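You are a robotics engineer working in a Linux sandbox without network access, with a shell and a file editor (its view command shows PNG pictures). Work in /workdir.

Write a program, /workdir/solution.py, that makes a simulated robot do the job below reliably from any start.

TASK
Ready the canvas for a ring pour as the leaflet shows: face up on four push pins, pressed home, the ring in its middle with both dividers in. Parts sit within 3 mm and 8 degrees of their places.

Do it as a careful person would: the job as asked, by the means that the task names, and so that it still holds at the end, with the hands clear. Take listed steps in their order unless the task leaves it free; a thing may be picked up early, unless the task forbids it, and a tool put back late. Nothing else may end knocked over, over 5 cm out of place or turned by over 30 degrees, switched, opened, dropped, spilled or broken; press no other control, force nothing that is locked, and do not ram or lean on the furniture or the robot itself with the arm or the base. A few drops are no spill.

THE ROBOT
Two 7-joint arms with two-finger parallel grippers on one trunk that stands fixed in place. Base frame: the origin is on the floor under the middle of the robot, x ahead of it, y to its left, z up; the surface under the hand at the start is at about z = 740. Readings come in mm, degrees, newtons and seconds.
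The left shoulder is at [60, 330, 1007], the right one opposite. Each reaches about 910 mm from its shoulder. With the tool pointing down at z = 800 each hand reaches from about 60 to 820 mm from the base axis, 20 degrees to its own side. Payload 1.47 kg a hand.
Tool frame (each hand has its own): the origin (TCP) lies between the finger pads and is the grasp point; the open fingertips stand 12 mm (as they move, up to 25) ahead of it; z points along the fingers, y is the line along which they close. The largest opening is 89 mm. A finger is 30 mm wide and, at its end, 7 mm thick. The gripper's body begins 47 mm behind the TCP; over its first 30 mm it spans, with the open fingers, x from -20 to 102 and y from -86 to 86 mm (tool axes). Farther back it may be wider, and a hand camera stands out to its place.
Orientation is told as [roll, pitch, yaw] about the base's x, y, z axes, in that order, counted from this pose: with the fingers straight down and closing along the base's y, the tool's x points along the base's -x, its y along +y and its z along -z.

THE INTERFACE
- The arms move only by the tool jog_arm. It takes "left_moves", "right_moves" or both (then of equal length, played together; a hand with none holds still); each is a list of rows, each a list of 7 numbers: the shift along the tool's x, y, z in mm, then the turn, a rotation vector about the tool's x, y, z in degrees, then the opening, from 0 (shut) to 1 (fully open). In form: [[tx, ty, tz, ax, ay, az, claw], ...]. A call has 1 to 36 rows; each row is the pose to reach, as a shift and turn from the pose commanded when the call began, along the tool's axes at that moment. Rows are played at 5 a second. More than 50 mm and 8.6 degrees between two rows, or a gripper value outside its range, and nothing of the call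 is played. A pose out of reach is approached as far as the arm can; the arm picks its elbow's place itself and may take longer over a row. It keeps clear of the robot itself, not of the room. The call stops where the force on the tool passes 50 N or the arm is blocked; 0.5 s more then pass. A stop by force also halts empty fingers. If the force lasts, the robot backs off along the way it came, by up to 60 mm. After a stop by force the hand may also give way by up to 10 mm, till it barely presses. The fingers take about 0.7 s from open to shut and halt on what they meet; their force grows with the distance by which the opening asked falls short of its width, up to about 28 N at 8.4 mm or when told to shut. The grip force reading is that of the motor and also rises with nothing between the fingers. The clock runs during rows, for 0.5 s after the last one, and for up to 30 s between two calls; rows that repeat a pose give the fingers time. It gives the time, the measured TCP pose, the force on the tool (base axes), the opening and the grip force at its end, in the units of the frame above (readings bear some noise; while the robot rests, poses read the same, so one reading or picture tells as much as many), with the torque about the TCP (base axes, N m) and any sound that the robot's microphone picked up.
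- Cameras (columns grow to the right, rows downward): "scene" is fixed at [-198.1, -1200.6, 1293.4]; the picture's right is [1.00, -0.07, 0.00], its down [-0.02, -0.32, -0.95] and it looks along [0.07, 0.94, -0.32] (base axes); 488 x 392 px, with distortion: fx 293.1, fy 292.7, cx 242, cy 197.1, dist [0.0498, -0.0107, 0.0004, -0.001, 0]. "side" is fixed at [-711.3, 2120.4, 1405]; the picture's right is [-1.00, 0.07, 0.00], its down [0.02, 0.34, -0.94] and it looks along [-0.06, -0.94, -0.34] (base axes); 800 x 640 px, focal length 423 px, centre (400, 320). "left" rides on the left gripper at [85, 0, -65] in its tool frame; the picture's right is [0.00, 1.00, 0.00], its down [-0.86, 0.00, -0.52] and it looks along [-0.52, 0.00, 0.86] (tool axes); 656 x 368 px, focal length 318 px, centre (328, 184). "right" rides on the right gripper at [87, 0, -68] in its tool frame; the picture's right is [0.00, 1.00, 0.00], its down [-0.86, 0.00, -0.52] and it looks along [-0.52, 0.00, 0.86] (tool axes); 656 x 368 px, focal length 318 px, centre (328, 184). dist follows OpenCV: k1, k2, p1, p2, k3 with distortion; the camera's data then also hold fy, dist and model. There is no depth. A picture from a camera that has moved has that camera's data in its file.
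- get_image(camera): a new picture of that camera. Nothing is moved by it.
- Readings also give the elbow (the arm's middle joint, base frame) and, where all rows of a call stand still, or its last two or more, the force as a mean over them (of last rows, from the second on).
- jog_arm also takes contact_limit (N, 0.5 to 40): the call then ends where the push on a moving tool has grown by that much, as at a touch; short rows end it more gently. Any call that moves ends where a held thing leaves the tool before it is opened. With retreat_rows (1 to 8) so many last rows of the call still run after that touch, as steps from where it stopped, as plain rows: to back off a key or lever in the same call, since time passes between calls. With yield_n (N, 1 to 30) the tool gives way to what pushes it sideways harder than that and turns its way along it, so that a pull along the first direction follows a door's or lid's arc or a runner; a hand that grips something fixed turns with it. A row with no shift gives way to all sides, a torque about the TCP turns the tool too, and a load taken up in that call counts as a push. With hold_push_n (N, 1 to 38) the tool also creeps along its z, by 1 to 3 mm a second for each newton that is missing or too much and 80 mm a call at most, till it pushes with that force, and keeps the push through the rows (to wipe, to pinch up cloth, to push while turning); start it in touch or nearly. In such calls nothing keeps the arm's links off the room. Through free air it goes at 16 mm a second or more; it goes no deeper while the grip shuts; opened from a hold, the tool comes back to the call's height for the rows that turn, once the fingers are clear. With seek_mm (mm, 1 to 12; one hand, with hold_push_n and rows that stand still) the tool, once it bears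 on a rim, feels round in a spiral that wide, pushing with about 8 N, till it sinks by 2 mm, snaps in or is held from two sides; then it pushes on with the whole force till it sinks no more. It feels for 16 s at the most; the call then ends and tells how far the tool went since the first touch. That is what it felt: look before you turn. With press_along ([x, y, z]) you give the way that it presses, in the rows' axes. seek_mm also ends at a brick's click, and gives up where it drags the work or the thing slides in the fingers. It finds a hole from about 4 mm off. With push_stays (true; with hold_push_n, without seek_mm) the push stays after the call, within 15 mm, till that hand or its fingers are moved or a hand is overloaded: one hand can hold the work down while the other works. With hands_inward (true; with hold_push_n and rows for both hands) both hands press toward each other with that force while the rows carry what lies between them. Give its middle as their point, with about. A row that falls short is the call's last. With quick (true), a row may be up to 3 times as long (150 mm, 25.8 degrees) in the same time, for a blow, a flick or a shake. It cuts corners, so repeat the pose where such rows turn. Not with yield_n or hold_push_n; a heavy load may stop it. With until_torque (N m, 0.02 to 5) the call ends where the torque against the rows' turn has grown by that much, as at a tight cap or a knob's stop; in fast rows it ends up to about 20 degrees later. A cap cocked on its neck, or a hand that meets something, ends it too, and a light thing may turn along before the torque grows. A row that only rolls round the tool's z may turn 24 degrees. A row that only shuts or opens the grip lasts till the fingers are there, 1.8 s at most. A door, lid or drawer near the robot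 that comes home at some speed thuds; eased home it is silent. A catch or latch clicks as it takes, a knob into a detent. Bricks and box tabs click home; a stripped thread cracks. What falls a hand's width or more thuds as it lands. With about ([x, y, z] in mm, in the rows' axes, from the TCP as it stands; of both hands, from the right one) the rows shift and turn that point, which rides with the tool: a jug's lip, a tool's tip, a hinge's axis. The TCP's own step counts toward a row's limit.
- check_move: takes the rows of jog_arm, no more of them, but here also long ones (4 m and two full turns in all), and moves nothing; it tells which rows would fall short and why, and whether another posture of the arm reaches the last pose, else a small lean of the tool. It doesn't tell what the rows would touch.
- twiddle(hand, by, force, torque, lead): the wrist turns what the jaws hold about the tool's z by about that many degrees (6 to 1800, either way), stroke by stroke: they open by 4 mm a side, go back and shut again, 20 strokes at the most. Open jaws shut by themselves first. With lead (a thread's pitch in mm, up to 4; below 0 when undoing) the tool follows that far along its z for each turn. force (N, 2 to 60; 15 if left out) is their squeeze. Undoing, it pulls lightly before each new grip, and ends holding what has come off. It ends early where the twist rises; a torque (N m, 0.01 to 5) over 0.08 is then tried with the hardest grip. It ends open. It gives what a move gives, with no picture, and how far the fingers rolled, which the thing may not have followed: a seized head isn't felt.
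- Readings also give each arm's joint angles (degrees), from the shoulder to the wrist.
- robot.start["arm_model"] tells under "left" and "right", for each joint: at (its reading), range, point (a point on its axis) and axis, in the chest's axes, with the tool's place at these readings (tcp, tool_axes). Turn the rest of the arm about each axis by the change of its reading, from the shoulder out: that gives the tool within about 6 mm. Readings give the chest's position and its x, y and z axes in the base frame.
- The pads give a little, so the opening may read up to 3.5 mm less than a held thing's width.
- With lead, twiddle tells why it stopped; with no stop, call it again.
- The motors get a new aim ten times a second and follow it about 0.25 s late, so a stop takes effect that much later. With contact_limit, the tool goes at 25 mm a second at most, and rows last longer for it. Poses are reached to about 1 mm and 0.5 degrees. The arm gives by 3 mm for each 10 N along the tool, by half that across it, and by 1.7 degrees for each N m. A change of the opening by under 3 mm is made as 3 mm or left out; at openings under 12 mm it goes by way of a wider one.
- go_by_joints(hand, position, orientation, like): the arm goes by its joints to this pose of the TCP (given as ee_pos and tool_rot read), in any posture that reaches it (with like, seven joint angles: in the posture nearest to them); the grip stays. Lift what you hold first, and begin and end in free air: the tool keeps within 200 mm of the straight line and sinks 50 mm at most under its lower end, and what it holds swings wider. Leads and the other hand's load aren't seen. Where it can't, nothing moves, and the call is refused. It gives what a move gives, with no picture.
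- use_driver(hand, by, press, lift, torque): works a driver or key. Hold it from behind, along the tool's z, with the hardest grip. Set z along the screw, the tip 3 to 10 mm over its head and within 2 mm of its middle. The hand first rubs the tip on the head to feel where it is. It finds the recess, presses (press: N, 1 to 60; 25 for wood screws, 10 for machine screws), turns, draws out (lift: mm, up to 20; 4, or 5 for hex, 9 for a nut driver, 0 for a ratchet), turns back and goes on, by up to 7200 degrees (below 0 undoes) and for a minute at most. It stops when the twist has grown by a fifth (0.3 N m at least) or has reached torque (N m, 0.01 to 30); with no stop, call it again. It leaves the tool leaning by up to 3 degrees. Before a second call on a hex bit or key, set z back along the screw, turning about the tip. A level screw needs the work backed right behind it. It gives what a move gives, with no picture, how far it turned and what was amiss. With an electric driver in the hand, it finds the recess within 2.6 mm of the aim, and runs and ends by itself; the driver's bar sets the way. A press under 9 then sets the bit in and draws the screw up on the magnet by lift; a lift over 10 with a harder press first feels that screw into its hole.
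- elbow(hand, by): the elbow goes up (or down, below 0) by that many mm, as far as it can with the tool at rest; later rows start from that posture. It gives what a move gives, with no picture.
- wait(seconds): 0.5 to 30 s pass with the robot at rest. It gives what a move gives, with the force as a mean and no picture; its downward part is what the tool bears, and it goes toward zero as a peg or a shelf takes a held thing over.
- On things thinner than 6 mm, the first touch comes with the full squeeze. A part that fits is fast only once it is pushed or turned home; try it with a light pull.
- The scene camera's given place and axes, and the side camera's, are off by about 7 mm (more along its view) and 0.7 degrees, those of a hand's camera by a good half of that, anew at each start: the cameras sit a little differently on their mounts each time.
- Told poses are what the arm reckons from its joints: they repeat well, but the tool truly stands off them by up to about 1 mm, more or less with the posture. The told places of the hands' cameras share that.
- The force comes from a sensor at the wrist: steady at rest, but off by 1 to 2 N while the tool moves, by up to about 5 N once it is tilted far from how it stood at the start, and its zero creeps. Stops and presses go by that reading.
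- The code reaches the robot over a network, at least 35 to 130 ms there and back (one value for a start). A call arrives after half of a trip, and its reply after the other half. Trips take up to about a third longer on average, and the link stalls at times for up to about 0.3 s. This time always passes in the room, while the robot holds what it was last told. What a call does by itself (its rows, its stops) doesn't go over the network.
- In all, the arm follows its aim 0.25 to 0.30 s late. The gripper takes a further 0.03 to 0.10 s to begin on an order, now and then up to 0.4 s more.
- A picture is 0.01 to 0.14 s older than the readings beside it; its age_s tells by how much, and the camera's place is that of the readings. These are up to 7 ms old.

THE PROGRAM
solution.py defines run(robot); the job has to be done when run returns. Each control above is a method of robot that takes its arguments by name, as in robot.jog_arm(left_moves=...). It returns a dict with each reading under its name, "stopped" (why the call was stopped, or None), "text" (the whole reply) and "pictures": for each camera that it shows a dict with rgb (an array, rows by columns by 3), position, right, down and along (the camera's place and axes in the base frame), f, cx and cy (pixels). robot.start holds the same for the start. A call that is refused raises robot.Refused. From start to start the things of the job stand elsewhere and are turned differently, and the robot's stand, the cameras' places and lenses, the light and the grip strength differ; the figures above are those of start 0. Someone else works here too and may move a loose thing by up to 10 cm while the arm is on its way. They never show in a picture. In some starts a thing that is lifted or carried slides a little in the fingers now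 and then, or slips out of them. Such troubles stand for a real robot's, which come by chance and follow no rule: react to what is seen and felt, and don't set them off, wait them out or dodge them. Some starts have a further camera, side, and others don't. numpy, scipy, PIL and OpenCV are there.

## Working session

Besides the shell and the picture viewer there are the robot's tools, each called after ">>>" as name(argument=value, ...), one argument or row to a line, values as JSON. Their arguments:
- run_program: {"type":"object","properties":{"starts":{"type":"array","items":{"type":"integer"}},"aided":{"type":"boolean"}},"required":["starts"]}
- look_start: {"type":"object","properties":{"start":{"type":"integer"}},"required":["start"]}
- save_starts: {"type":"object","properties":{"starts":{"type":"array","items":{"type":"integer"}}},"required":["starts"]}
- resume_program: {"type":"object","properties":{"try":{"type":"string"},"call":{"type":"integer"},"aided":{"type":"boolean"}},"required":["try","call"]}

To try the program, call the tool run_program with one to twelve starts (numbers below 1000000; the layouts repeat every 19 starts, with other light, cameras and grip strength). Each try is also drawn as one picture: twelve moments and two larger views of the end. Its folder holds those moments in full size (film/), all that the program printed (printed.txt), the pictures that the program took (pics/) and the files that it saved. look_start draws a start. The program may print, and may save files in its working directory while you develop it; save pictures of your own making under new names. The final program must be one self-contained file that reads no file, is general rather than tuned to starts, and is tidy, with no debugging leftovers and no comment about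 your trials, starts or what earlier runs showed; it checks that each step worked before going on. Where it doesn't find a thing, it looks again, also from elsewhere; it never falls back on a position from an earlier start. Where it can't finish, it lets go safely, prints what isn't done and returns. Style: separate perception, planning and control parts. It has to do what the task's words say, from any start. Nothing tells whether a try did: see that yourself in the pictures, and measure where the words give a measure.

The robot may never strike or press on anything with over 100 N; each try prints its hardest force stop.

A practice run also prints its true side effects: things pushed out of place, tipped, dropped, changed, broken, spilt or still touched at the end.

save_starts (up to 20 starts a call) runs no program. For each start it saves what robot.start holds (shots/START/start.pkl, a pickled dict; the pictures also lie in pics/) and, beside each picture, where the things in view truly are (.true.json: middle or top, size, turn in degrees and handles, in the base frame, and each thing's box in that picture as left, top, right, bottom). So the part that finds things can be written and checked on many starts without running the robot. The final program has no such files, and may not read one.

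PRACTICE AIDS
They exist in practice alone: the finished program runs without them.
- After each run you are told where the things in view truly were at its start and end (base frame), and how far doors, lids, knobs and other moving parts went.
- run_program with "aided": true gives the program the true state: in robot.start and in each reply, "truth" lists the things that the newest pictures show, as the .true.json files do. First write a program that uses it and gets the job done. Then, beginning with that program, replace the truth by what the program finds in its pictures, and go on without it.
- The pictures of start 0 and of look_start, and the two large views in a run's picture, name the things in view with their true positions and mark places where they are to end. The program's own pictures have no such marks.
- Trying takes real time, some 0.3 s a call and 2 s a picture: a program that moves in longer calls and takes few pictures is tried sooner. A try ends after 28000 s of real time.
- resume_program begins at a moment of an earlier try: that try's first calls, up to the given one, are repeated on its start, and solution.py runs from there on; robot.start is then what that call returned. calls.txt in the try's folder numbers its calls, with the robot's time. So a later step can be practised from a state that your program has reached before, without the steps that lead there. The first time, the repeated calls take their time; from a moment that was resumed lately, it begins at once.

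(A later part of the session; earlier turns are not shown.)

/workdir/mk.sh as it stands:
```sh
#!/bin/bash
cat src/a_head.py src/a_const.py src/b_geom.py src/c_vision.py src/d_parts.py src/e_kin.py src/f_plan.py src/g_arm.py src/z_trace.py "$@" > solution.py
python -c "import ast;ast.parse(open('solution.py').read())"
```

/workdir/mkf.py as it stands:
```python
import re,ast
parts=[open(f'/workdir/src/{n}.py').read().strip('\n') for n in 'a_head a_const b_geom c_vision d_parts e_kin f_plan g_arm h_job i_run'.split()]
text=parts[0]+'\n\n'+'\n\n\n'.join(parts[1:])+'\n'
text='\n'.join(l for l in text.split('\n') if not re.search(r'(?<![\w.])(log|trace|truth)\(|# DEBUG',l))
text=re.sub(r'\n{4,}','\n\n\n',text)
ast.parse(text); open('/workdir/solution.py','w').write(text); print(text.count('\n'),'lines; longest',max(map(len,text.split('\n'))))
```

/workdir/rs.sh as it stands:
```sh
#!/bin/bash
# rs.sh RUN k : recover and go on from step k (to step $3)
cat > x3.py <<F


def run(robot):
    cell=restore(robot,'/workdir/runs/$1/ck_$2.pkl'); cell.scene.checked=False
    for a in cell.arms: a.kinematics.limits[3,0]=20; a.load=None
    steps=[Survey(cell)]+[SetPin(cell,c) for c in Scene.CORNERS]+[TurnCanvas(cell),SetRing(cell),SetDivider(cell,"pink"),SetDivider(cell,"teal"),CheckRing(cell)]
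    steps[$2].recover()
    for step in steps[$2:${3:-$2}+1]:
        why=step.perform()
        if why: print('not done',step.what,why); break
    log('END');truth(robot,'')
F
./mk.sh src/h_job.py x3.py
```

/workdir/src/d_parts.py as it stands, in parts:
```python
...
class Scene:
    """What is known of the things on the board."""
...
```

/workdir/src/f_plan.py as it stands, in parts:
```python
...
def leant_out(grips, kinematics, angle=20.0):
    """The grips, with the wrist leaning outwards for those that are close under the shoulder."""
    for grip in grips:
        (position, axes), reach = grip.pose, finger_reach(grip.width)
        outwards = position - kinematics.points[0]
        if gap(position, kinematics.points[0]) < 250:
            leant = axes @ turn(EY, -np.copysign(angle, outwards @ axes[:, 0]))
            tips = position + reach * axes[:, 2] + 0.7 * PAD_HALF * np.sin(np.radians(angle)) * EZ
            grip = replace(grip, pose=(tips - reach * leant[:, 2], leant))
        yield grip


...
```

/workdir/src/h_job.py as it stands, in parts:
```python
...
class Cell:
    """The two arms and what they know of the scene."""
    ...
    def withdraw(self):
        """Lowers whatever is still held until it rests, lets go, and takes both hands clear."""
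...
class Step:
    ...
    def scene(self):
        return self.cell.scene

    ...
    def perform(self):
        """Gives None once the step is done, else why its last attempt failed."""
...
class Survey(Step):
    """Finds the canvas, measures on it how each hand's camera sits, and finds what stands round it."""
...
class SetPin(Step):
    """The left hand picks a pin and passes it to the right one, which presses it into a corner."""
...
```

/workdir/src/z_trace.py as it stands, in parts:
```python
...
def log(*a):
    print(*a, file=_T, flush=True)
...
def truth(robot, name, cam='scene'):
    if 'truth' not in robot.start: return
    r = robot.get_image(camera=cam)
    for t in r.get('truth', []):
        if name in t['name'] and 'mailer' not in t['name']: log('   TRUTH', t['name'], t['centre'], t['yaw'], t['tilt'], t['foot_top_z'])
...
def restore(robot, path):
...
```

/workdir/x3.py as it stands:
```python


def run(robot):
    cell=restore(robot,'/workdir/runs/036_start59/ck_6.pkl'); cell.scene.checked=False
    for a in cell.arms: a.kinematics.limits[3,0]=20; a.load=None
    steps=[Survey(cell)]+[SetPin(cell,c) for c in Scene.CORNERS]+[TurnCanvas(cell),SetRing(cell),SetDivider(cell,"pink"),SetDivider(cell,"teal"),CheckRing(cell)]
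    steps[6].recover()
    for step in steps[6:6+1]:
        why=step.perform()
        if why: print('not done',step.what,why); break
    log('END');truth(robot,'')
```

```bash
cd /workdir && cat x1.py && python mkf.py && python lint.py; cp solution.py final_v4.py; ./mk.sh src/h_job.py x1.py
```

```text
def run(robot):
    cell=Cell(robot)
    #CHAOS
    steps=[Survey(cell)]+[SetPin(cell,c) for c in Scene.CORNERS]+[TurnCanvas(cell),SetRing(cell),SetDivider(cell,"pink"),SetDivider(cell,"teal"),CheckRing(cell)]
    for k,step in enumerate(steps):
        if k: checkpoint(cell,k)
        why=step.perform()
        if why: print('not done',step.what,why); log('NOT DONE',step.what,why); break
    else: checkpoint(cell,len(steps))
    cell.withdraw()
    log('END');truth(robot,'')
2488 lines; longest 120
unused def run 2479
unused local set_down 1766 {'arm'}
undefined set()
```

>>> run_program(
  starts=[114],
)

```text
start 114: the program ran to its end; ended at 816 s after 506 calls; force stops 0; side effects: none; picture: runs/045_start114/film.png
truly, at the start (base frame, mm): primed canvas middle [422.0, -10.0, 755.0], turned -90.0 degrees; pouring ring middle [287.0, -213.0, 769.0], turned 61.0 degrees; pink divider middle [463.0, -200.0, 776.0], turned 0.0 degrees; teal divider middle [463.0, -270.0, 776.0], turned 0.0 degrees; push pin middle [330.0, 211.0, 755.0], turned -171.0 degrees; push pin middle [494.0, 264.0, 755.0], turned 45.0 degrees; push pin middle [483.0, 211.0, 755.0], turned -32.0 degrees; push pin middle [390.0, 345.0, 755.0], turned 27.0 degrees; canvas work board middle [400.0, -10.0, 751.0], turned -90.0 degrees; leaflet middle [697.0, 4.0, 873.0], turned -96.0 degrees
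truly, at the end (base frame, mm): primed canvas middle [423.0, -18.0, 778.0], turned -89.0 degrees; pouring ring middle [423.0, -17.0, 810.0], turned 91.0 degrees; pink divider middle [423.0, -17.0, 818.0], turned -89.0 degrees; teal divider middle [423.0, -17.0, 818.0], turned 1.0 degrees; push pin middle [510.0, -103.0, 762.0], turned 101.0 degrees; push pin middle [508.0, 70.0, 762.0], turned 86.0 degrees; push pin middle [337.0, -105.0, 762.0], turned 79.0 degrees; push pin middle [335.0, 68.0, 763.0], turned 84.0 degrees; teal mailer left inner wall middle [385.0, -681.0, 741.0], turned to 0.0 degrees (shut 90.0, open 0.0); teal mailer left wall top middle [385.0, -715.0, 741.0], turned to 0.0 degrees (shut 90.0, open 0.0); teal mailer left outer wall middle [385.0, -750.0, 741.0], turned to -0.0 degrees (shut 90.0, open 0.0)
truly, parts that move: teal mailer left inner wall turns from 90 (shut) to 0 (open) degrees: 0 at the start, 0 to 0 on the way, 0 at the end; teal mailer left wall top turns from 90 (shut) to 0 (open) degrees: 0 at the start, 0 to 0 on the way, 0 at the end; teal mailer left outer wall turns from 90 (shut) to 0 (open) degrees: -0 at the start, -0 to -0 on the way, -0 at the end
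```

```bash
cd /workdir && python sm.py 045; grep -nE "spots|shifting|passing|MISS|miss|^.{0,12}pin " runs/045_start114/trace.txt | cut -c1-200 | head -40
```

```text
045_start114 816s missing 'primed canvas' 
57:spots [array([389.14, 349.42, 755.45]), array([491.04, 270.01, 755.45]), array([487.69, 214.86, 755.45]), array([327.97, 214.04, 755.45])]
63:pin [390.84 340.72 756.3 ] [ 0.09 -0.99  0.09] 0.79
65:passing grip 30.0 0.0
134:spots [array([490.65, 269.42, 755.45]), array([488.45, 215.62, 755.45]), array([328.56, 214.07, 755.45])]
139:pin [495.88 260.18 755.35] [ 0.4  -0.91  0.08] 0.84
140:pin [481.04 208.98 755.74] [-0.79 -0.61  0.07] 0.83
142:passing grip 30.0 0.8
208:spots [array([488.88, 215.24, 755.45]), array([327.82, 214.41, 755.45])]
213:pin [480.33 208.67 756.66] [-0.79 -0.61  0.12] 0.83
215:passing grip 27.0 1.4000000000000001
279:spots [array([327.51, 214.23, 755.45])]
285:pin [332.6  206.92 756.51] [ 0.5  -0.86  0.11] 0.88
287:passing grip 24.0 2.8000000000000003
```

View /workdir/runs/045_start114/film.png

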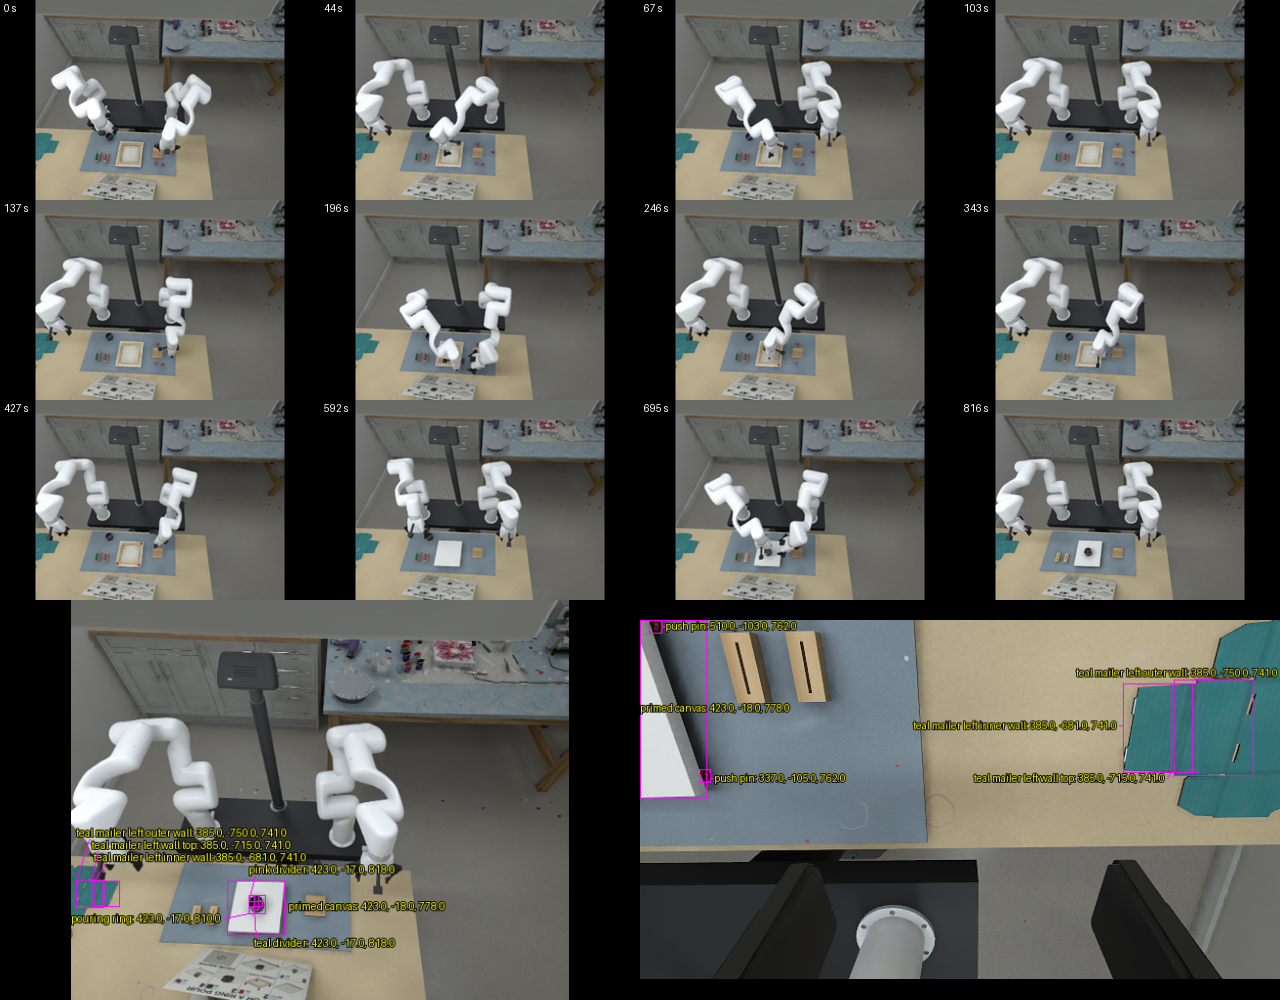

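```bash
cd /workdir && cat runs/044_start114/printed.txt; wc -l runs/044_start114/calls.txt; grep -n -iE "claw|0\.0\]\]" runs/044_start114/calls.txt | head -5; awk 'NR>30 && NR<110' runs/044_start114/calls.txt | cut -c1-110
```

```text
Stopped, as there is no room to grip a pin. Not done: the pin at the near right corner; turning the canvas face up; standing the ring in the canvas's middle; putting the pink divider in; putting the teal divider in; checking the ring and its dividers.
921 runs/044_start114/calls.txt
31 62.0 s jog_arm
32 63.1 s wait
33 63.1 s get_image
34 66.4 s jog_arm
35 67.5 s wait
36 67.5 s get_image
37 71.6 s jog_arm
38 72.7 s wait
39 72.7 s get_image
40 77.2 s jog_arm
41 78.3 s wait
42 78.3 s get_image
43 83.2 s jog_arm
44 84.3 s wait
45 84.4 s get_image
46 85.4 s jog_arm
47 86.6 s jog_arm
48 89.2 s go_by_joints
49 90.0 s jog_arm
50 92.2 s jog_arm
51 93.3 s wait
52 93.4 s get_image
53 95.5 s jog_arm
54 98.0 s jog_arm
55 99.1 s wait
56 99.2 s get_image
57 102.0 s jog_arm
58 104.6 s jog_arm
59 105.7 s wait
60 105.8 s get_image
61 110.4 s jog_arm
62 111.5 s wait
63 111.5 s get_image
64 117.6 s jog_arm
65 120.2 s jog_arm
66 121.3 s wait
67 121.3 s get_image
68 123.3 s jog_arm
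69 129.3 s jog_arm
70 131.8 s jog_arm
71 133.0 s jog_arm
72 134.1 s wait
73 134.1 s get_image
74 135.5 s jog_arm
75 136.4 s jog_arm
76 138.6 s jog_arm
77 140.4 s jog_arm
78 141.7 s jog_arm
79 147.5 s jog_arm
80 149.9 s jog_arm
81 150.9 s jog_arm
82 153.6 s jog_arm
83 158.4 s jog_arm
84 159.6 s jog_arm
85 160.7 s wait
86 160.8 s get_image
87 161.9 s wait
88 162.0 s get_image
89 163.0 s jog_arm
90 163.8 s jog_arm
91 164.6 s jog_arm
92 166.4 s jog_arm
93 168.3 s jog_arm
94 169.9 s jog_arm
95 171.3 s jog_arm
96 172.3 s jog_arm
97 174.2 s jog_arm
98 175.0 s jog_arm
99 178.0 s jog_arm
100 179.1 s wait
101 179.2 s get_image
102 180.3 s wait
103 180.3 s get_image
104 181.4 s jog_arm
105 182.2 s jog_arm
106 183.1 s jog_arm
107 184.1 s jog_arm
108 185.1 s jog_arm
109 186.1 s jog_arm
```

```bash
cd /workdir && awk '$2>370 && $2<500' runs/044_start114/calls.txt | tr '\n' ';' | sed 's/ s / /g; s/jog_arm/j/g; s/get_image/I/g; s/wait/w/g'
cat > x5.py <<'E'


def run(robot):
    cell=Cell(robot)
    Survey(cell).perform()
    cell.scene.filled=list(Scene.CORNERS[:3])
    for step in [SetPin(cell,Scene.CORNERS[3])]:
        why=step.perform()
        if why: print('not done',step.what,why); break
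    cell.withdraw()
    log('END');truth(robot,'')
E
./mk.sh src/h_job.py x5.py
```

```text
230 370.3 j;231 371.4 j;232 372.8 j;233 373.6 j;234 376.1 j;235 377.1 w;236 377.2 I;237 378.3 w;238 378.4 I;239 379.4 j;240 380.2 j;241 381.1 j;242 382.1 j;243 383.1 j;244 384.1 j;245 385.1 j;246 386.2 j;247 387.2 j;248 388.2 j;249 389.2 j;250 390.3 j;251 391.3 j;252 392.3 j;253 394.9 j;254 396.6 j;255 398.0 j;256 399.8 j;257 404.4 j;258 406.0 j;259 411.3 j;260 412.4 w;261 412.4 I;262 417.0 j;263 418.1 w;264 418.2 I;265 424.4 j;266 429.3 j;267 430.3 w;268 430.4 I;269 432.7 j;270 437.2 j;271 438.4 j;272 439.5 w;273 439.5 I;274 441.1 w;275 442.9 j;276 444.4 j;277 445.8 j;278 447.8 j;279 449.2 j;280 450.8 j;281 454.3 j;282 455.4 w;283 455.4 I;284 462.2 j;285 463.1 j;286 464.2 w;287 464.2 I;288 470.7 j;289 476.5 j;290 477.6 w;291 477.7 I;292 481.2 j;293 482.9 j;294 484.5 j;295 487.9 j;296 490.5 j;297 491.9 j;298 493.2 j;299 499.5 j;
```

>>> resume_program(
  try="044_start114",
  call=283,
)

```text
start 114: the program ran to its end; ended at 662 s after 120 calls; force stops 0; side effects: none; picture: runs/046_start114/film.png
truly, at the start (base frame, mm): primed canvas middle [422.0, -10.0, 755.0], turned -90.0 degrees; pouring ring middle [287.0, -213.0, 769.0], turned 61.0 degrees; pink divider middle [463.0, -200.0, 776.0], turned 0.0 degrees; teal divider middle [463.0, -270.0, 776.0], turned 0.0 degrees; push pin middle [330.0, 211.0, 755.0], turned -171.0 degrees; push pin middle [494.0, 264.0, 755.0], turned 45.0 degrees; push pin middle [483.0, 211.0, 755.0], turned -32.0 degrees; push pin middle [390.0, 345.0, 755.0], turned 27.0 degrees; canvas work board middle [400.0, -10.0, 751.0], turned -90.0 degrees; leaflet middle [697.0, 4.0, 873.0], turned -96.0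 degrees
truly, at the end (base frame, mm): primed canvas middle [419.0, -10.0, 755.0], turned -91.0 degrees; pouring ring middle [287.0, -213.0, 769.0], turned 61.0 degrees; pink divider middle [463.0, -200.0, 776.0], turned 0.0 degrees; teal divider middle [463.0, -270.0, 776.0], turned 0.0 degrees; push pin middle [332.0, -95.0, 771.0], turned -23.0 degrees; push pin middle [334.0, 77.0, 770.0], turned 96.0 degrees; push pin middle [504.0, -97.0, 771.0], turned 91.0 degrees; push pin middle [506.0, 75.0, 770.0], turned 100.0 degrees; teal mailer left inner wall middle [385.0, -681.0, 741.0], turned to 0.0 degrees (shut 90.0, open 0.0); teal mailer left wall top middle [385.0, -715.0, 741.0], turned to 0.0 degrees (shut 90.0, open 0.0); teal mailer left outer wall middle [385.0, -750.0, 741.0], turned to -0.0 degrees (shut 90.0, open 0.0)
truly, parts that move: teal mailer left inner wall turns from 90 (shut) to 0 (open) degrees: 0 at the start, 0 to 0 on the way, 0 at the end; teal mailer left wall top turns from 90 (shut) to 0 (open) degrees: 0 at the start, 0 to 0 on the way, 0 at the end; teal mailer left outer wall turns from 90 (shut) to 0 (open) degrees: -0 at the start, -0 to -0 on the way, -0 at the end
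```

```bash
cd /workdir && grep -nE "spots|shifting|passing|MISS|miss|^.{0,12}pin |carry" runs/046_start114/trace.txt | cut -c1-200 | head -40; sed -n 55,100p runs/046_start114/trace.txt | cut -c1-190
```

```text
51:spots [array([277.11, 299.57, 755.45])]
58:pin [280.15 291.35 756.34] [ 0.32 -0.94  0.07] 0.88
60:passing grip 30.0 0.0
71:carry 2 772.9 26.0619548796667
  [565.6] l n29  at [286.2, 296.4, 851.0] [-3.0, -10.2, 176.9] F [-0.3, 0.4, -0.1] T [-0.04, -0.05, 0.01] w 88.4 0.0 q [30, -32, -21, 163, -14, 58, 18] lag  
  [571.5] l n26  at [284.3, 288.6, 850.6] [-0.2, 14.9, -60.4] F [-0.2, 0.7, -0.2] T [-0.06, -0.04, 0.0] w 88.4 0.1 q [7, -30, 12, 164, -4, 57, 139] lag  
  [572.5] l n0 {'rest': 0.5} at [284.3, 288.6, 850.7] [-0.2, 14.9, -60.5] F [-0.2, 0.6, -0.2] T [-0.05, -0.04, -0.01] w 88.4 0.0 q [7, -30, 12, 164, -4, 57, 139] lag [ 0.72  0.33 -1.  ] 
pin [280.15 291.35 756.34] [ 0.32 -0.94  0.07] 0.88
block [403.17 221.17 758.  ] 0.5824012111274801 0.3611111111111111
passing grip 30.0 0.0
  [574.5] l n2  at [284.0, 288.4, 879.3] [0.1, 14.7, -60.2] F [-0.2, 0.6, 0.3] T [-0.06, -0.05, -0.01] w 88.4 0.0 q [7, -35, 11, 161, -3, 63, 138] lag  
  [580.6] l n27  at [283.8, 283.0, 879.3] [-1.7, -2.5, 150.2] F [-0.5, 0.7, 0.5] T [-0.08, -0.09, -0.01] w 44.7 0.1 q [37, -47, -25, 167, -23, 62, 2] lag  
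  [583.6] l n12  at [283.6, 281.2, 879.2] [-0.1, 0.2, 108.7] F [-0.6, 0.9, 0.2] T [-0.11, -0.09, -0.01] w 44.7 0.0 q [45, -55, -35, 167, -31, 64, -33] lag  
  [584.8] l n3  at [283.5, 281.8, 813.5] [0.0, 0.2, 108.7] F [-0.1, 0.5, 0.4] T [-0.05, -0.02, -0.01] w 44.7 0.1 q [44, -42, -43, 173, -38, 46, -32] lag  
  [585.9] l n0 {'rest': 0.5} at [283.5, 281.7, 813.7] [-0.1, 0.2, 108.7] F [0.0, 0.5, 0.4] T [-0.05, 0.0, 0.0] w 44.7 0.0 q [44, -42, -43, 173, -39, 46, -32] lag [ 0.19 -0.2  -0.62] 
last look 0.9412165284156799 [ 0.63 -0.19 -0.34]
  [587.4] l n1  at [283.5, 281.9, 804.7] [0.1, 0.0, 108.7] F [0.4, 0.5, 0.2] T [-0.04, 0.05, 0.0] w 29.6 0.0 q [45, -39, -44, 173, -39, 43, -32] lag  
  [588.2] l n1  at [283.7, 281.9, 796.0] [0.1, 0.0, 108.7] F [-0.2, 0.6, 0.3] T [-0.06, -0.04, 0.0] w 29.6 0.0 q [45, -36, -45, 174, -40, 40, -32] lag  
  [590.4] l n8 {'contact_limit': 4.0} at [283.8, 281.8, 774.6] [0.1, 0.0, 108.7] F [-0.2, 0.3, 0.4] T [-0.02, -0.04, 0.0] w 29.6 0.1 q [47, -28, -49, 174, -43, 32, -31] lag  
  [592.0] l n4  at [283.8, 281.8, 774.5] [0.1, 0.0, 108.7] F [-0.2, 0.5, 0.3] T [-0.06, -0.03, 0.0] w 18.8 28.2 q [47, -28, -49, 174, -43, 32, -31] lag  
carry 2 772.9 26.0619548796667
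  [593.3] l n3  at [283.2, 281.8, 800.2] [0.1, 0.0, 108.7] F [-0.3, 0.6, 0.1] T [-0.07, -0.05, -0.01] w 18.8 27.8 q [45, -38, -45, 174, -40, 42, -32] lag  
  [597.3] l n17  at [400.2, 78.8, 800.5] [0.1, 0.0, 108.7] F [-0.3, 0.7, 0.2] T [-0.09, -0.04, -0.01] w 18.8 28.0 q [82, 11, -45, 138, 14, 34, -45] lag  
  [603.5] l n28  at [422.4, 7.5, 800.8] [1.0, -3.7, -102.2] F [-0.1, 0.4, 0.2] T [-0.03, -0.02, 0.0] w 18.8 27.9 q [99, 32, -61, 124, 46, 45, 86] lag  
  [605.2] l n5  at [424.7, 2.1, 800.7] [0.3, -4.2, -90.4] F [-0.1, 0.2, -0.1] T [-0.01, -0.03, -0.01] w 18.8 28.0 q [100, 34, -62, 123, 48, 46, 96] lag  
  [606.2] l n2  at [424.1, 1.8, 821.7] [0.4, -4.3, -90.5] F [-0.2, 0.3, 0.7] T [-0.02, -0.03, 0.0] w 18.8 27.5 q [102, 32, -65, 123, 45, 48, 99] lag  
  [608.6] l n9  at [424.6, 10.7, 826.5] [0.7, -49.2, -90.9] F [0.1, 0.6, 0.2] T [-0.03, 0.0, -0.02] w 18.8 28.1 q [78, 18, -52, 137, 94, 54, 42] lag  
  [613.5] r n21  at [422.8, -58.6, 929.6] [0.5, -45.0, 89.6] F [-0.8, -0.4, 0.5] T [0.01, -0.09, -0.08] w 32.5 0.1 q [-4, -8, 25, 140, 65, 50, 65] lag  
  [614.5] r n2  at [422.4, -58.5, 871.8] [0.5, -45.0, 89.7] F [-0.2, -0.4, 0.6] T [-0.01, -0.03, -0.01] w 32.5 0.0 q [-3, 0, 26, 141, 71, 43, 55] lag  
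  [615.5] l n0 {'rest': 0.5} at [424.8, 10.8, 826.7] [0.7, -49.2, -90.9] F [-0.2, 0.3, 0.4] T [0.03, -0.03, 0.01] w 18.8 27.4 q [78, 18, -52, 137, 94, 54, 42] lag [ 0.61 -0.51  0.48] 
  [616.7] r n0 {'rest': 0.5} at [422.5, -58.8, 872.1] [0.4, -44.9, 89.7] F [-0.3, -0.4, 0.5] T [0.01, -0.04, -0.03] w 32.5 0.0 q [-3, 0, 26, 141, 71, 43, 56] lag [-1.51  0.79 -0.34] 
held left [-11.44  -0.11  17.78] [ 1.    0.01 -0.08] change [-1.19 -0.09 -0.16] [-16.09   0.71   1.79] 0.66
depth 13.0 34.98028804947046
  [617.8] r n1  at [423.6, -53.4, 866.5] [-1.4, -45.7, 90.4] F [-0.4, -0.2, 0.6] T [-0.02, -0.05, -0.04] w 32.5 0.0 q [-3, 1, 27, 141, 74, 41, 52] lag  
  [618.7] r n1  at [423.8, -49.3, 860.8] [-0.7, -45.7, 90.0] F [-0.6, -0.4, 0.5] T [0.01, -0.06, -0.04] w 32.5 0.1 q [-2, 3, 27, 141, 75, 40, 52] lag  
  [619.5] r n1  at [424.0, -44.3, 856.9] [-1.4, -45.7, 90.0] F [-0.8, -0.2, 0.6] T [-0.01, -0.08, -0.07] w 32.5 0.1 q [-2, 3, 28, 141, 76, 38, 51] lag  
  [621.1] r n5 {'contact_limit': 4.0} at [424.1, -34.0, 847.4] [-1.5, -45.7, 90.0] F [-0.2, -0.4, 0.1] T [0.04, -0.03, -0.02] w 32.5 0.1 q [-1, 6, 28, 140, 78, 36, 50] lag  
  [622.7] r n4  at [424.1, -34.0, 847.3] [-1.4, -45.7, 90.0] F [-0.3, -0.5, 0.2] T [0.05, -0.02, 0.0] w 15.7 27.8 q [-1, 6, 28, 140, 78, 36, 50] lag  
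  [624.4] l n4  at [424.8, 10.8, 826.7] [0.7, -49.2, -90.9] F [-0.4, 0.7, 0.3] T [-0.03, -0.05, 0.04] w 35.7 0.0 q [78, 18, -52, 137, 94, 54, 42] lag  
  [625.8] l n4  at [424.4, 48.6, 858.7] [0.2, -49.3, -90.3] F [-0.2, 0.3, 0.2] T [-0.01, -0.03, 0.01] w 35.7 0.2 q [78, 7, -57, 140, 82, 51, 46] lag  
  [626.8] l n2  at [424.4, 48.5, 880.6] [0.2, -49.3, -90.3] F [-0.2, 0.4, 0.1] T [-0.03, -0.03, 0.01] w 35.7 0.1 q [79, 1, -57, 140, 76, 47, 51] lag  
  [628.3] l n4  at [337.7, -4.5, 880.2] [0.2, -38.0, -90.2] F [-0.2, 0.5, 0.3] T [-0.02, -0.03, 0.01] w 88.4 0.1 q [87, -11, -42, 150, 61, 21, 79] lag  
  [629.1] l n1  at [338.8, -4.3, 866.6] [0.1, -38.0, -90.2] F [-0.2, 0.3, 0.1] T [-0.01, -0.03, 0.01] w 88.4 0.0 q [89, -8, -44, 149, 67, 21, 72] lag  
  [631.7] r n10  at [337.0, -95.1, 823.0] [-0.5, -0.1, 90.1] F [0.1, -0.1, 0.2] T [0.04, 0.02, 0.01] w 15.7 27.2 q [0, -7, 40, 150, 7, 35, 124] lag  
  [632.8] r n0 {'rest': 0.5} at [336.9, -95.1, 823.0] [-0.4, -0.2, 90.1] F [-0.2, -0.1, 0.1] T [0.04, -0.03, 0.01] w 15.7 27.9 q [1, -7, 40, 150, 7, 35, 124] lag [-1.51  0.27 -0.21] 
  [634.0] l n0 {'rest': 0.5} at [338.8, -4.3, 866.7] [0.2, -38.0, -90.2] F [-0.2, 0.3, 0.3] T [0.0, -0.04, 0.01] w 88.4 0.1 q [89, -8, -44, 149, 67, 21, 72] lag [ 0.5  -0.78  0.35] 
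frame [421.17  -7.22 764.  ] 0.4733445349232335 0.3888888888888889
held right [-0.13  0.35 33.85] [0.01 0.01 1.  ] change [-0.52  0.11  0.16] [-0.19  0.76 -7.54] 0.76
  [635.0] r n1  at [336.2, -95.3, 818.7] [-0.4, -0.7, 90.1] F [0.1, -0.1, 0.6] T [0.04, 0.02, 0.01] w 15.7 28.1 q [1, -6, 40, 150, 8, 33, 124] lag  
  [635.9] r n1  at [334.8, -93.9, 815.3] [-0.4, -0.6, 90.1] F [0.0, 0.0, 0.6] T [0.01, 0.0, 0.01] w 15.7 28.0 q [0, -5, 40, 150, 7, 33, 124] lag  
```

```bash
cd /workdir && grep -n "checkpoint" runs/045_start114/trace.txt | head; cat src/z_trace.py | sed -n 1,65p | grep -n "def checkpoint" -A 14
```

```text
18:def checkpoint(cell, name):
19-    _mod(); keep = [(a.robot, a.reply) for a in cell.arms]
20-    cell.left.rest(); t = cell.left.reply['time_s']
21-    for a in cell.arms: a.robot = a.reply = None
22-    pickle.dump(cell, open(f'ck_{name}.pkl', 'wb'))
23-    for a, (r, p) in zip(cell.arms, keep): a.robot, a.reply = r, p
24-    log('CHECKPOINT', name, t)
25-def restore(robot, path):
26-    _mod(); cell = pickle.load(open(path, 'rb'))
27-    for a in cell.arms: a.robot, a.reply = robot, robot.start
28-    cell.left.other, cell.right.other = cell.right, cell.left
29-    cell.scene.__dict__.setdefault('checked', True)
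30-    for a in cell.arms:
31-        if np.linalg.norm(a.aim[0]-a.position)>5: a.aim=a.pose; a.opening=a.width
32-    pickle.dump([(a.offset,a.mount.error,a.mount.gains) for a in cell.arms]+[cell.scene.canvas.centre,cell.scene.canvas.yaw],open('cal.pkl','wb'))
```

```bash
cd /workdir && grep CHECKPOINT runs/045_start114/trace.txt | while read a k t; do echo $k $t $(awk -v t=$t '($2-t)^2<0.01{print $1}' runs/045_start114/calls.txt); done
./rs.sh 045_start114 6 6; sed -i 's/kinematics.points\[0\]) < 250/kinematics.points[0]) < 999/' solution.py; grep -c "< 999" solution.py
```

```text
1 100.4 57
2 200.3 124
3 297.5 191
4 397.4 258
5 498.5 320
6 588.3 361
7 655.3 403
8 734.9 453
9 810.4 503
10 811.5 504
1
```

>>> resume_program(
  try="045_start114",
  call=361,
)

```text
start 114: the program ran to its end; ended at 661 s after 44 calls; force stops 0; side effects: none; picture: runs/047_start114/film.png
truly, at the start (base frame, mm): primed canvas middle [422.0, -10.0, 755.0], turned -90.0 degrees; pouring ring middle [287.0, -213.0, 769.0], turned 61.0 degrees; pink divider middle [463.0, -200.0, 776.0], turned 0.0 degrees; teal divider middle [463.0, -270.0, 776.0], turned 0.0 degrees; push pin middle [330.0, 211.0, 755.0], turned -171.0 degrees; push pin middle [494.0, 264.0, 755.0], turned 45.0 degrees; push pin middle [483.0, 211.0, 755.0], turned -32.0 degrees; push pin middle [390.0, 345.0, 755.0], turned 27.0 degrees; canvas work board middle [400.0, -10.0, 751.0], turned -90.0 degrees; leaflet middle [697.0, 4.0, 873.0], turned -96.0 degrees
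truly, at the end (base frame, mm): primed canvas middle [423.0, -18.0, 778.0], turned -89.0 degrees; pouring ring middle [423.0, -17.0, 810.0], turned 91.0 degrees; pink divider middle [463.0, -200.0, 776.0], turned 0.0 degrees; teal divider middle [463.0, -270.0, 776.0], turned 0.0 degrees; push pin middle [510.0, -103.0, 763.0], turned 101.0 degrees; push pin middle [508.0, 70.0, 762.0], turned 86.0 degrees; push pin middle [337.0, -105.0, 762.0], turned 79.0 degrees; push pin middle [335.0, 68.0, 762.0], turned 84.0 degrees; canvas work board middle [400.0, -10.0, 751.0], turned -90.0 degrees; leaflet middle [697.0, 4.0, 873.0], turned -96.0 degrees
truly, parts that move: teal mailer left inner wall turns from 90 (shut) to 0 (open) degrees: 0 at the start, 0 to 0 on the way, 0 at the end; teal mailer left wall top turns from 90 (shut) to 0 (open) degrees: 0 at the start, 0 to 0 on the way, 0 at the end; teal mailer left outer wall turns from 90 (shut) to 0 (open) degrees: -0 at the start, -0 to -0 on the way, -0 at the end
```

```bash
cd /workdir && grep -vE "rest" runs/047_start114/trace.txt | cut -c1-150 | sed -n 12,50p
cat > x3.py <<'F'


def run(robot):
    global passing_grips
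    cell=restore(robot,'/workdir/runs/045_start114/ck_1.pkl')
    real=passing_grips; state={'first':True}
    def once(pin):
        if state['first']:
            state['first']=False; return []
        return real(pin)
    passing_grips=once
    for c in Scene.CORNERS[:2]:
        state['first']=True
        why=SetPin(cell,c).perform()
        if why: print('not done',why); break
    log('END');truth(robot,'')
F
./mk.sh src/h_job.py x3.py;  sed -i 's/kinematics.points\[0\]) < 250/kinematics.points[0]) < 999/' solution.py
```

```text
  [613.6] r n27  at [297.1, -220.9, 884.7] [-11.0, 0.0, -127.8] F [-0.5, -0.3, 1.0] T [0.04, -0.09, -0.01] w 88.7 0.1 q [21, -31, -4, 159, 8, 58, -38]
  [617.8] r n17  at [301.9, -239.4, 884.4] [0.3, 24.9, -59.8] F [-0.7, -0.3, 0.2] T [0.05, -0.1, -0.03] w 88.7 0.0 q [34, -32, -31, 159, 7, 59, -116] 
ring [ 287.17 -212.34  791.35] 0.66 -28.5
ring error [-140.1  -192.13    5.95] -29.68434898434661
  [621.0] r n4  at [301.9, -239.2, 950.0] [0.3, 24.9, -59.9] F [-0.3, -0.3, 0.4] T [0.03, -0.06, -0.02] w 88.7 0.0 q [33, -39, -27, 152, 6, 71, -110] 
  [626.3] r n23  at [313.7, -203.9, 950.1] [-0.3, -20.0, -163.4] F [-0.1, -0.2, 0.6] T [0.06, -0.04, 0.0] w 88.7 0.1 q [18, -18, 5, 136, 4, 81, 5] lag
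  [627.7] r n4  at [314.0, -203.4, 850.4] [-0.3, -20.1, -163.3] F [-0.2, -0.5, 0.8] T [0.09, -0.07, -0.01] w 88.7 0.0 q [17, -9, 6, 146, 4, 63, 4] lag
last look 0.7878177165985107 [ 2.01  0.6  -2.33]
  [629.9] r n2  at [308.7, -206.2, 832.7] [0.2, -20.0, -163.6] F [-0.2, 0.4, 0.4] T [-0.04, -0.06, 0.03] w 73.9 0.1 q [17, -8, 6, 148, 4, 59, 5] lag  
  [630.7] r n1  at [306.2, -206.9, 826.2] [0.2, -20.0, -163.5] F [-0.1, -0.1, 0.6] T [0.04, -0.06, 0.01] w 73.9 0.0 q [18, -7, 6, 149, 4, 58, 5] lag  
  [633.9] r n13 {'contact_limit': 4.0} at [294.3, -209.9, 791.9] [0.2, -20.0, -163.5] F [0.0, -0.2, 0.5] T [0.05, -0.03, 0.0] w 73.7 0.1 q [18, -4, 7,
  [635.5] r n4  at [294.1, -209.9, 791.9] [0.2, -20.0, -163.5] F [-0.2, 0.0, 0.8] T [0.02, -0.06, 0.01] w 56.0 27.7 q [18, -4, 7, 152, 4, 51, 5] lag  
carry 1 794.05 48.107087781844484
  [637.2] r n5  at [294.0, -210.0, 840.2] [0.2, -20.0, -163.6] F [-0.1, 0.2, 0.2] T [0.01, -0.04, 0.02] w 56.0 28.2 q [18, -12, 7, 150, 4, 61, 5] lag 
  [641.5] r n18  at [427.2, -11.4, 840.5] [0.0, -19.9, -133.6] F [0.2, -0.6, 0.1] T [0.11, 0.01, -0.02] w 56.0 27.6 q [28, 27, 14, 100, -8, 73, 0] lag
  [642.3] r n1  at [428.6, -12.2, 836.7] [0.0, -19.9, -133.7] F [0.0, 0.2, 0.1] T [0.0, -0.02, 0.01] w 56.0 28.3 q [28, 28, 14, 100, -8, 72, 0] lag  
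  [643.1] r n1  at [428.5, -11.9, 836.4] [0.4, -20.3, -133.8] F [0.3, 0.0, 0.3] T [0.04, 0.02, 0.0] w 56.0 28.2 q [29, 28, 14, 100, -8, 73, 1] lag  
  [644.5] r n7 {'contact_limit': 2.0} at [428.7, -11.8, 832.3] [0.4, -20.2, -133.8] F [0.3, -0.1, 0.5] T [0.06, 0.0, 0.0] w 56.0 28.0 q [29, 28, 14, 1
  [645.5] r n2  at [428.7, -11.8, 832.3] [0.4, -20.3, -133.8] F [0.0, -0.1, 0.4] T [0.03, -0.02, 0.01] w 56.0 28.0 q [29, 28, 14, 100, -8, 72, 1] lag 
  [646.5] r n2  at [427.6, -12.1, 833.3] [0.3, -19.5, -134.3] F [-0.1, 0.2, 0.2] T [0.0, -0.04, 0.02] w 56.0 27.9 q [29, 27, 14, 101, -8, 71, 1] lag  
  [647.5] r n2  at [428.5, -11.9, 833.0] [0.0, -19.9, -133.7] F [0.0, 0.2, -0.2] T [0.0, 0.0, 0.01] w 56.0 27.5 q [28, 28, 14, 100, -8, 72, 0] lag  
ring set [ 0.23  0.08 47.04] [ 0.   0.2 -0.2]
  [649.2] r n4  at [428.5, -11.9, 833.0] [0.0, -19.9, -133.7] F [0.0, 0.1, -0.1] T [0.0, 0.0, 0.02] w 69.3 0.1 q [28, 28, 14, 100, -8, 72, 0] lag  
  [650.8] r n5  at [441.0, 1.6, 885.2] [0.0, -19.9, -133.7] F [0.0, 0.2, 0.3] T [0.0, -0.02, 0.02] w 69.3 0.1 q [29, 28, 15, 92, -7, 80, 0] lag  
  [652.2] r n4  at [440.3, 1.5, 950.3] [0.0, -19.8, -133.7] F [0.0, -0.1, 0.2] T [0.04, -0.01, 0.0] w 69.3 0.1 q [29, 25, 15, 85, -7, 90, 0] lag  
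  [655.7] r n14  at [383.6, -17.5, 954.3] [-0.4, 30.9, 179.9] F [0.1, 0.1, 0.3] T [0.0, 0.04, 0.0] w 88.7 0.2 q [30, -15, 20, 141, -32, 36, 74] lag  
  [659.9] r n12  at [444.7, -42.3, 936.4] [0.2, 0.0, 131.2] F [0.3, 0.0, -0.2] T [0.02, 0.04, 0.02] w 88.7 0.0 q [26, 4, 11, 117, 0, 58, 86] lag  
face [423.06 -17.32 786.05] 1.2344824642096421 0.9305555555555556
ring [423.18 -16.56 832.11] 0.75 1.5
shown pink 0.0 [0. 0.] -88.76551753579034 0.0 [0. 0. 0.]
shown teal 0.0 [0. 0.] 1.2344824642096421 0.0 [0. 0. 0.]
shut 0.6916859
ring error [ 0.14  0.75 46.  ] 0.26551753579035875
END
```

>>> resume_program(
  try="045_start114",
  call=57,
)

```text
start 114: the program ran to its end; ended at 373 s after 176 calls; force stops 0; side effects: none; picture: runs/048_start114/film.png
truly, at the start (base frame, mm): primed canvas middle [422.0, -10.0, 755.0], turned -90.0 degrees; pouring ring middle [287.0, -213.0, 769.0], turned 61.0 degrees; pink divider middle [463.0, -200.0, 776.0], turned 0.0 degrees; teal divider middle [463.0, -270.0, 776.0], turned 0.0 degrees; push pin middle [330.0, 211.0, 755.0], turned -171.0 degrees; push pin middle [494.0, 264.0, 755.0], turned 45.0 degrees; push pin middle [483.0, 211.0, 755.0], turned -32.0 degrees; push pin middle [390.0, 345.0, 755.0], turned 27.0 degrees; canvas work board middle [400.0, -10.0, 751.0], turned -90.0 degrees; leaflet middle [697.0, 4.0, 873.0], turned -96.0 degrees
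truly, at the end (base frame, mm): primed canvas middle [421.0, -7.0, 755.0], turned -90.0 degrees; pouring ring middle [287.0, -213.0, 769.0], turned 61.0 degrees; pink divider middle [463.0, -200.0, 776.0], turned 0.0 degrees; teal divider middle [463.0, -270.0, 776.0], turned 0.0 degrees; push pin middle [330.0, 211.0, 755.0], turned -171.0 degrees; push pin middle [335.0, 79.0, 770.0], turned 75.0 degrees; push pin middle [484.0, 211.0, 755.0], turned -32.0 degrees; push pin middle [508.0, 78.0, 770.0], turned 102.0 degrees; canvas work board middle [400.0, -10.0, 751.0], turned -90.0 degrees; leaflet middle [697.0, 4.0, 873.0], turned -96.0 degrees
truly, parts that move: teal mailer left inner wall turns from 90 (shut) to 0 (open) degrees: 0 at the start, 0 to 0 on the way, 0 at the end; teal mailer left wall top turns from 90 (shut) to 0 (open) degrees: 0 at the start, 0 to 0 on the way, 0 at the end; teal mailer left outer wall turns from 90 (shut) to 0 (open) degrees: -0 at the start, -0 to -0 on the way, -0 at the end
```

```bash
cd /workdir && grep -E "shifting|passing|MISS|^pin |last look" runs/048_start114/trace.txt | cut -c1-150; python mkf.py && python lint.py && cp solution.py final_v4.py; grep -cE "DEBUG|log\(|pickle|open\(" solution.py
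```

```text
pin [390.9  340.52 756.44] [ 0.09 -0.99  0.09] 0.78
shifting grip 32.0 18.9 0.0 [20.94 -3.13  4.61]
last look 0.935124397277832 [ 0.07 -0.6  -0.78]
pin [424.5  -16.86 758.73] [-0.03 -1.    0.07] 0.86
passing grip 30.0 0.0
last look 0.9209626913070679 [-0. -0. -0.]
pin [495.78 259.94 756.  ] [ 0.4  -0.91  0.08] 0.91
pin [480.96 208.89 756.3 ] [-0.79 -0.61  0.07] 0.92
shifting grip 32.0 18.9 0.0 [21.06 -3.35  4.39]
last look 0.9341279864311218 [ 0.58 -0.08 -0.38]
pin [422.3  -17.05 758.67] [ 0.05 -1.    0.06] 0.86
passing grip 30.0 0.0
last look 0.9251738786697388 [ 0. -0.  0.]
2488 lines; longest 120
unused def run 2479
unused local set_down 1766 {'arm'}
undefined set()
7
```

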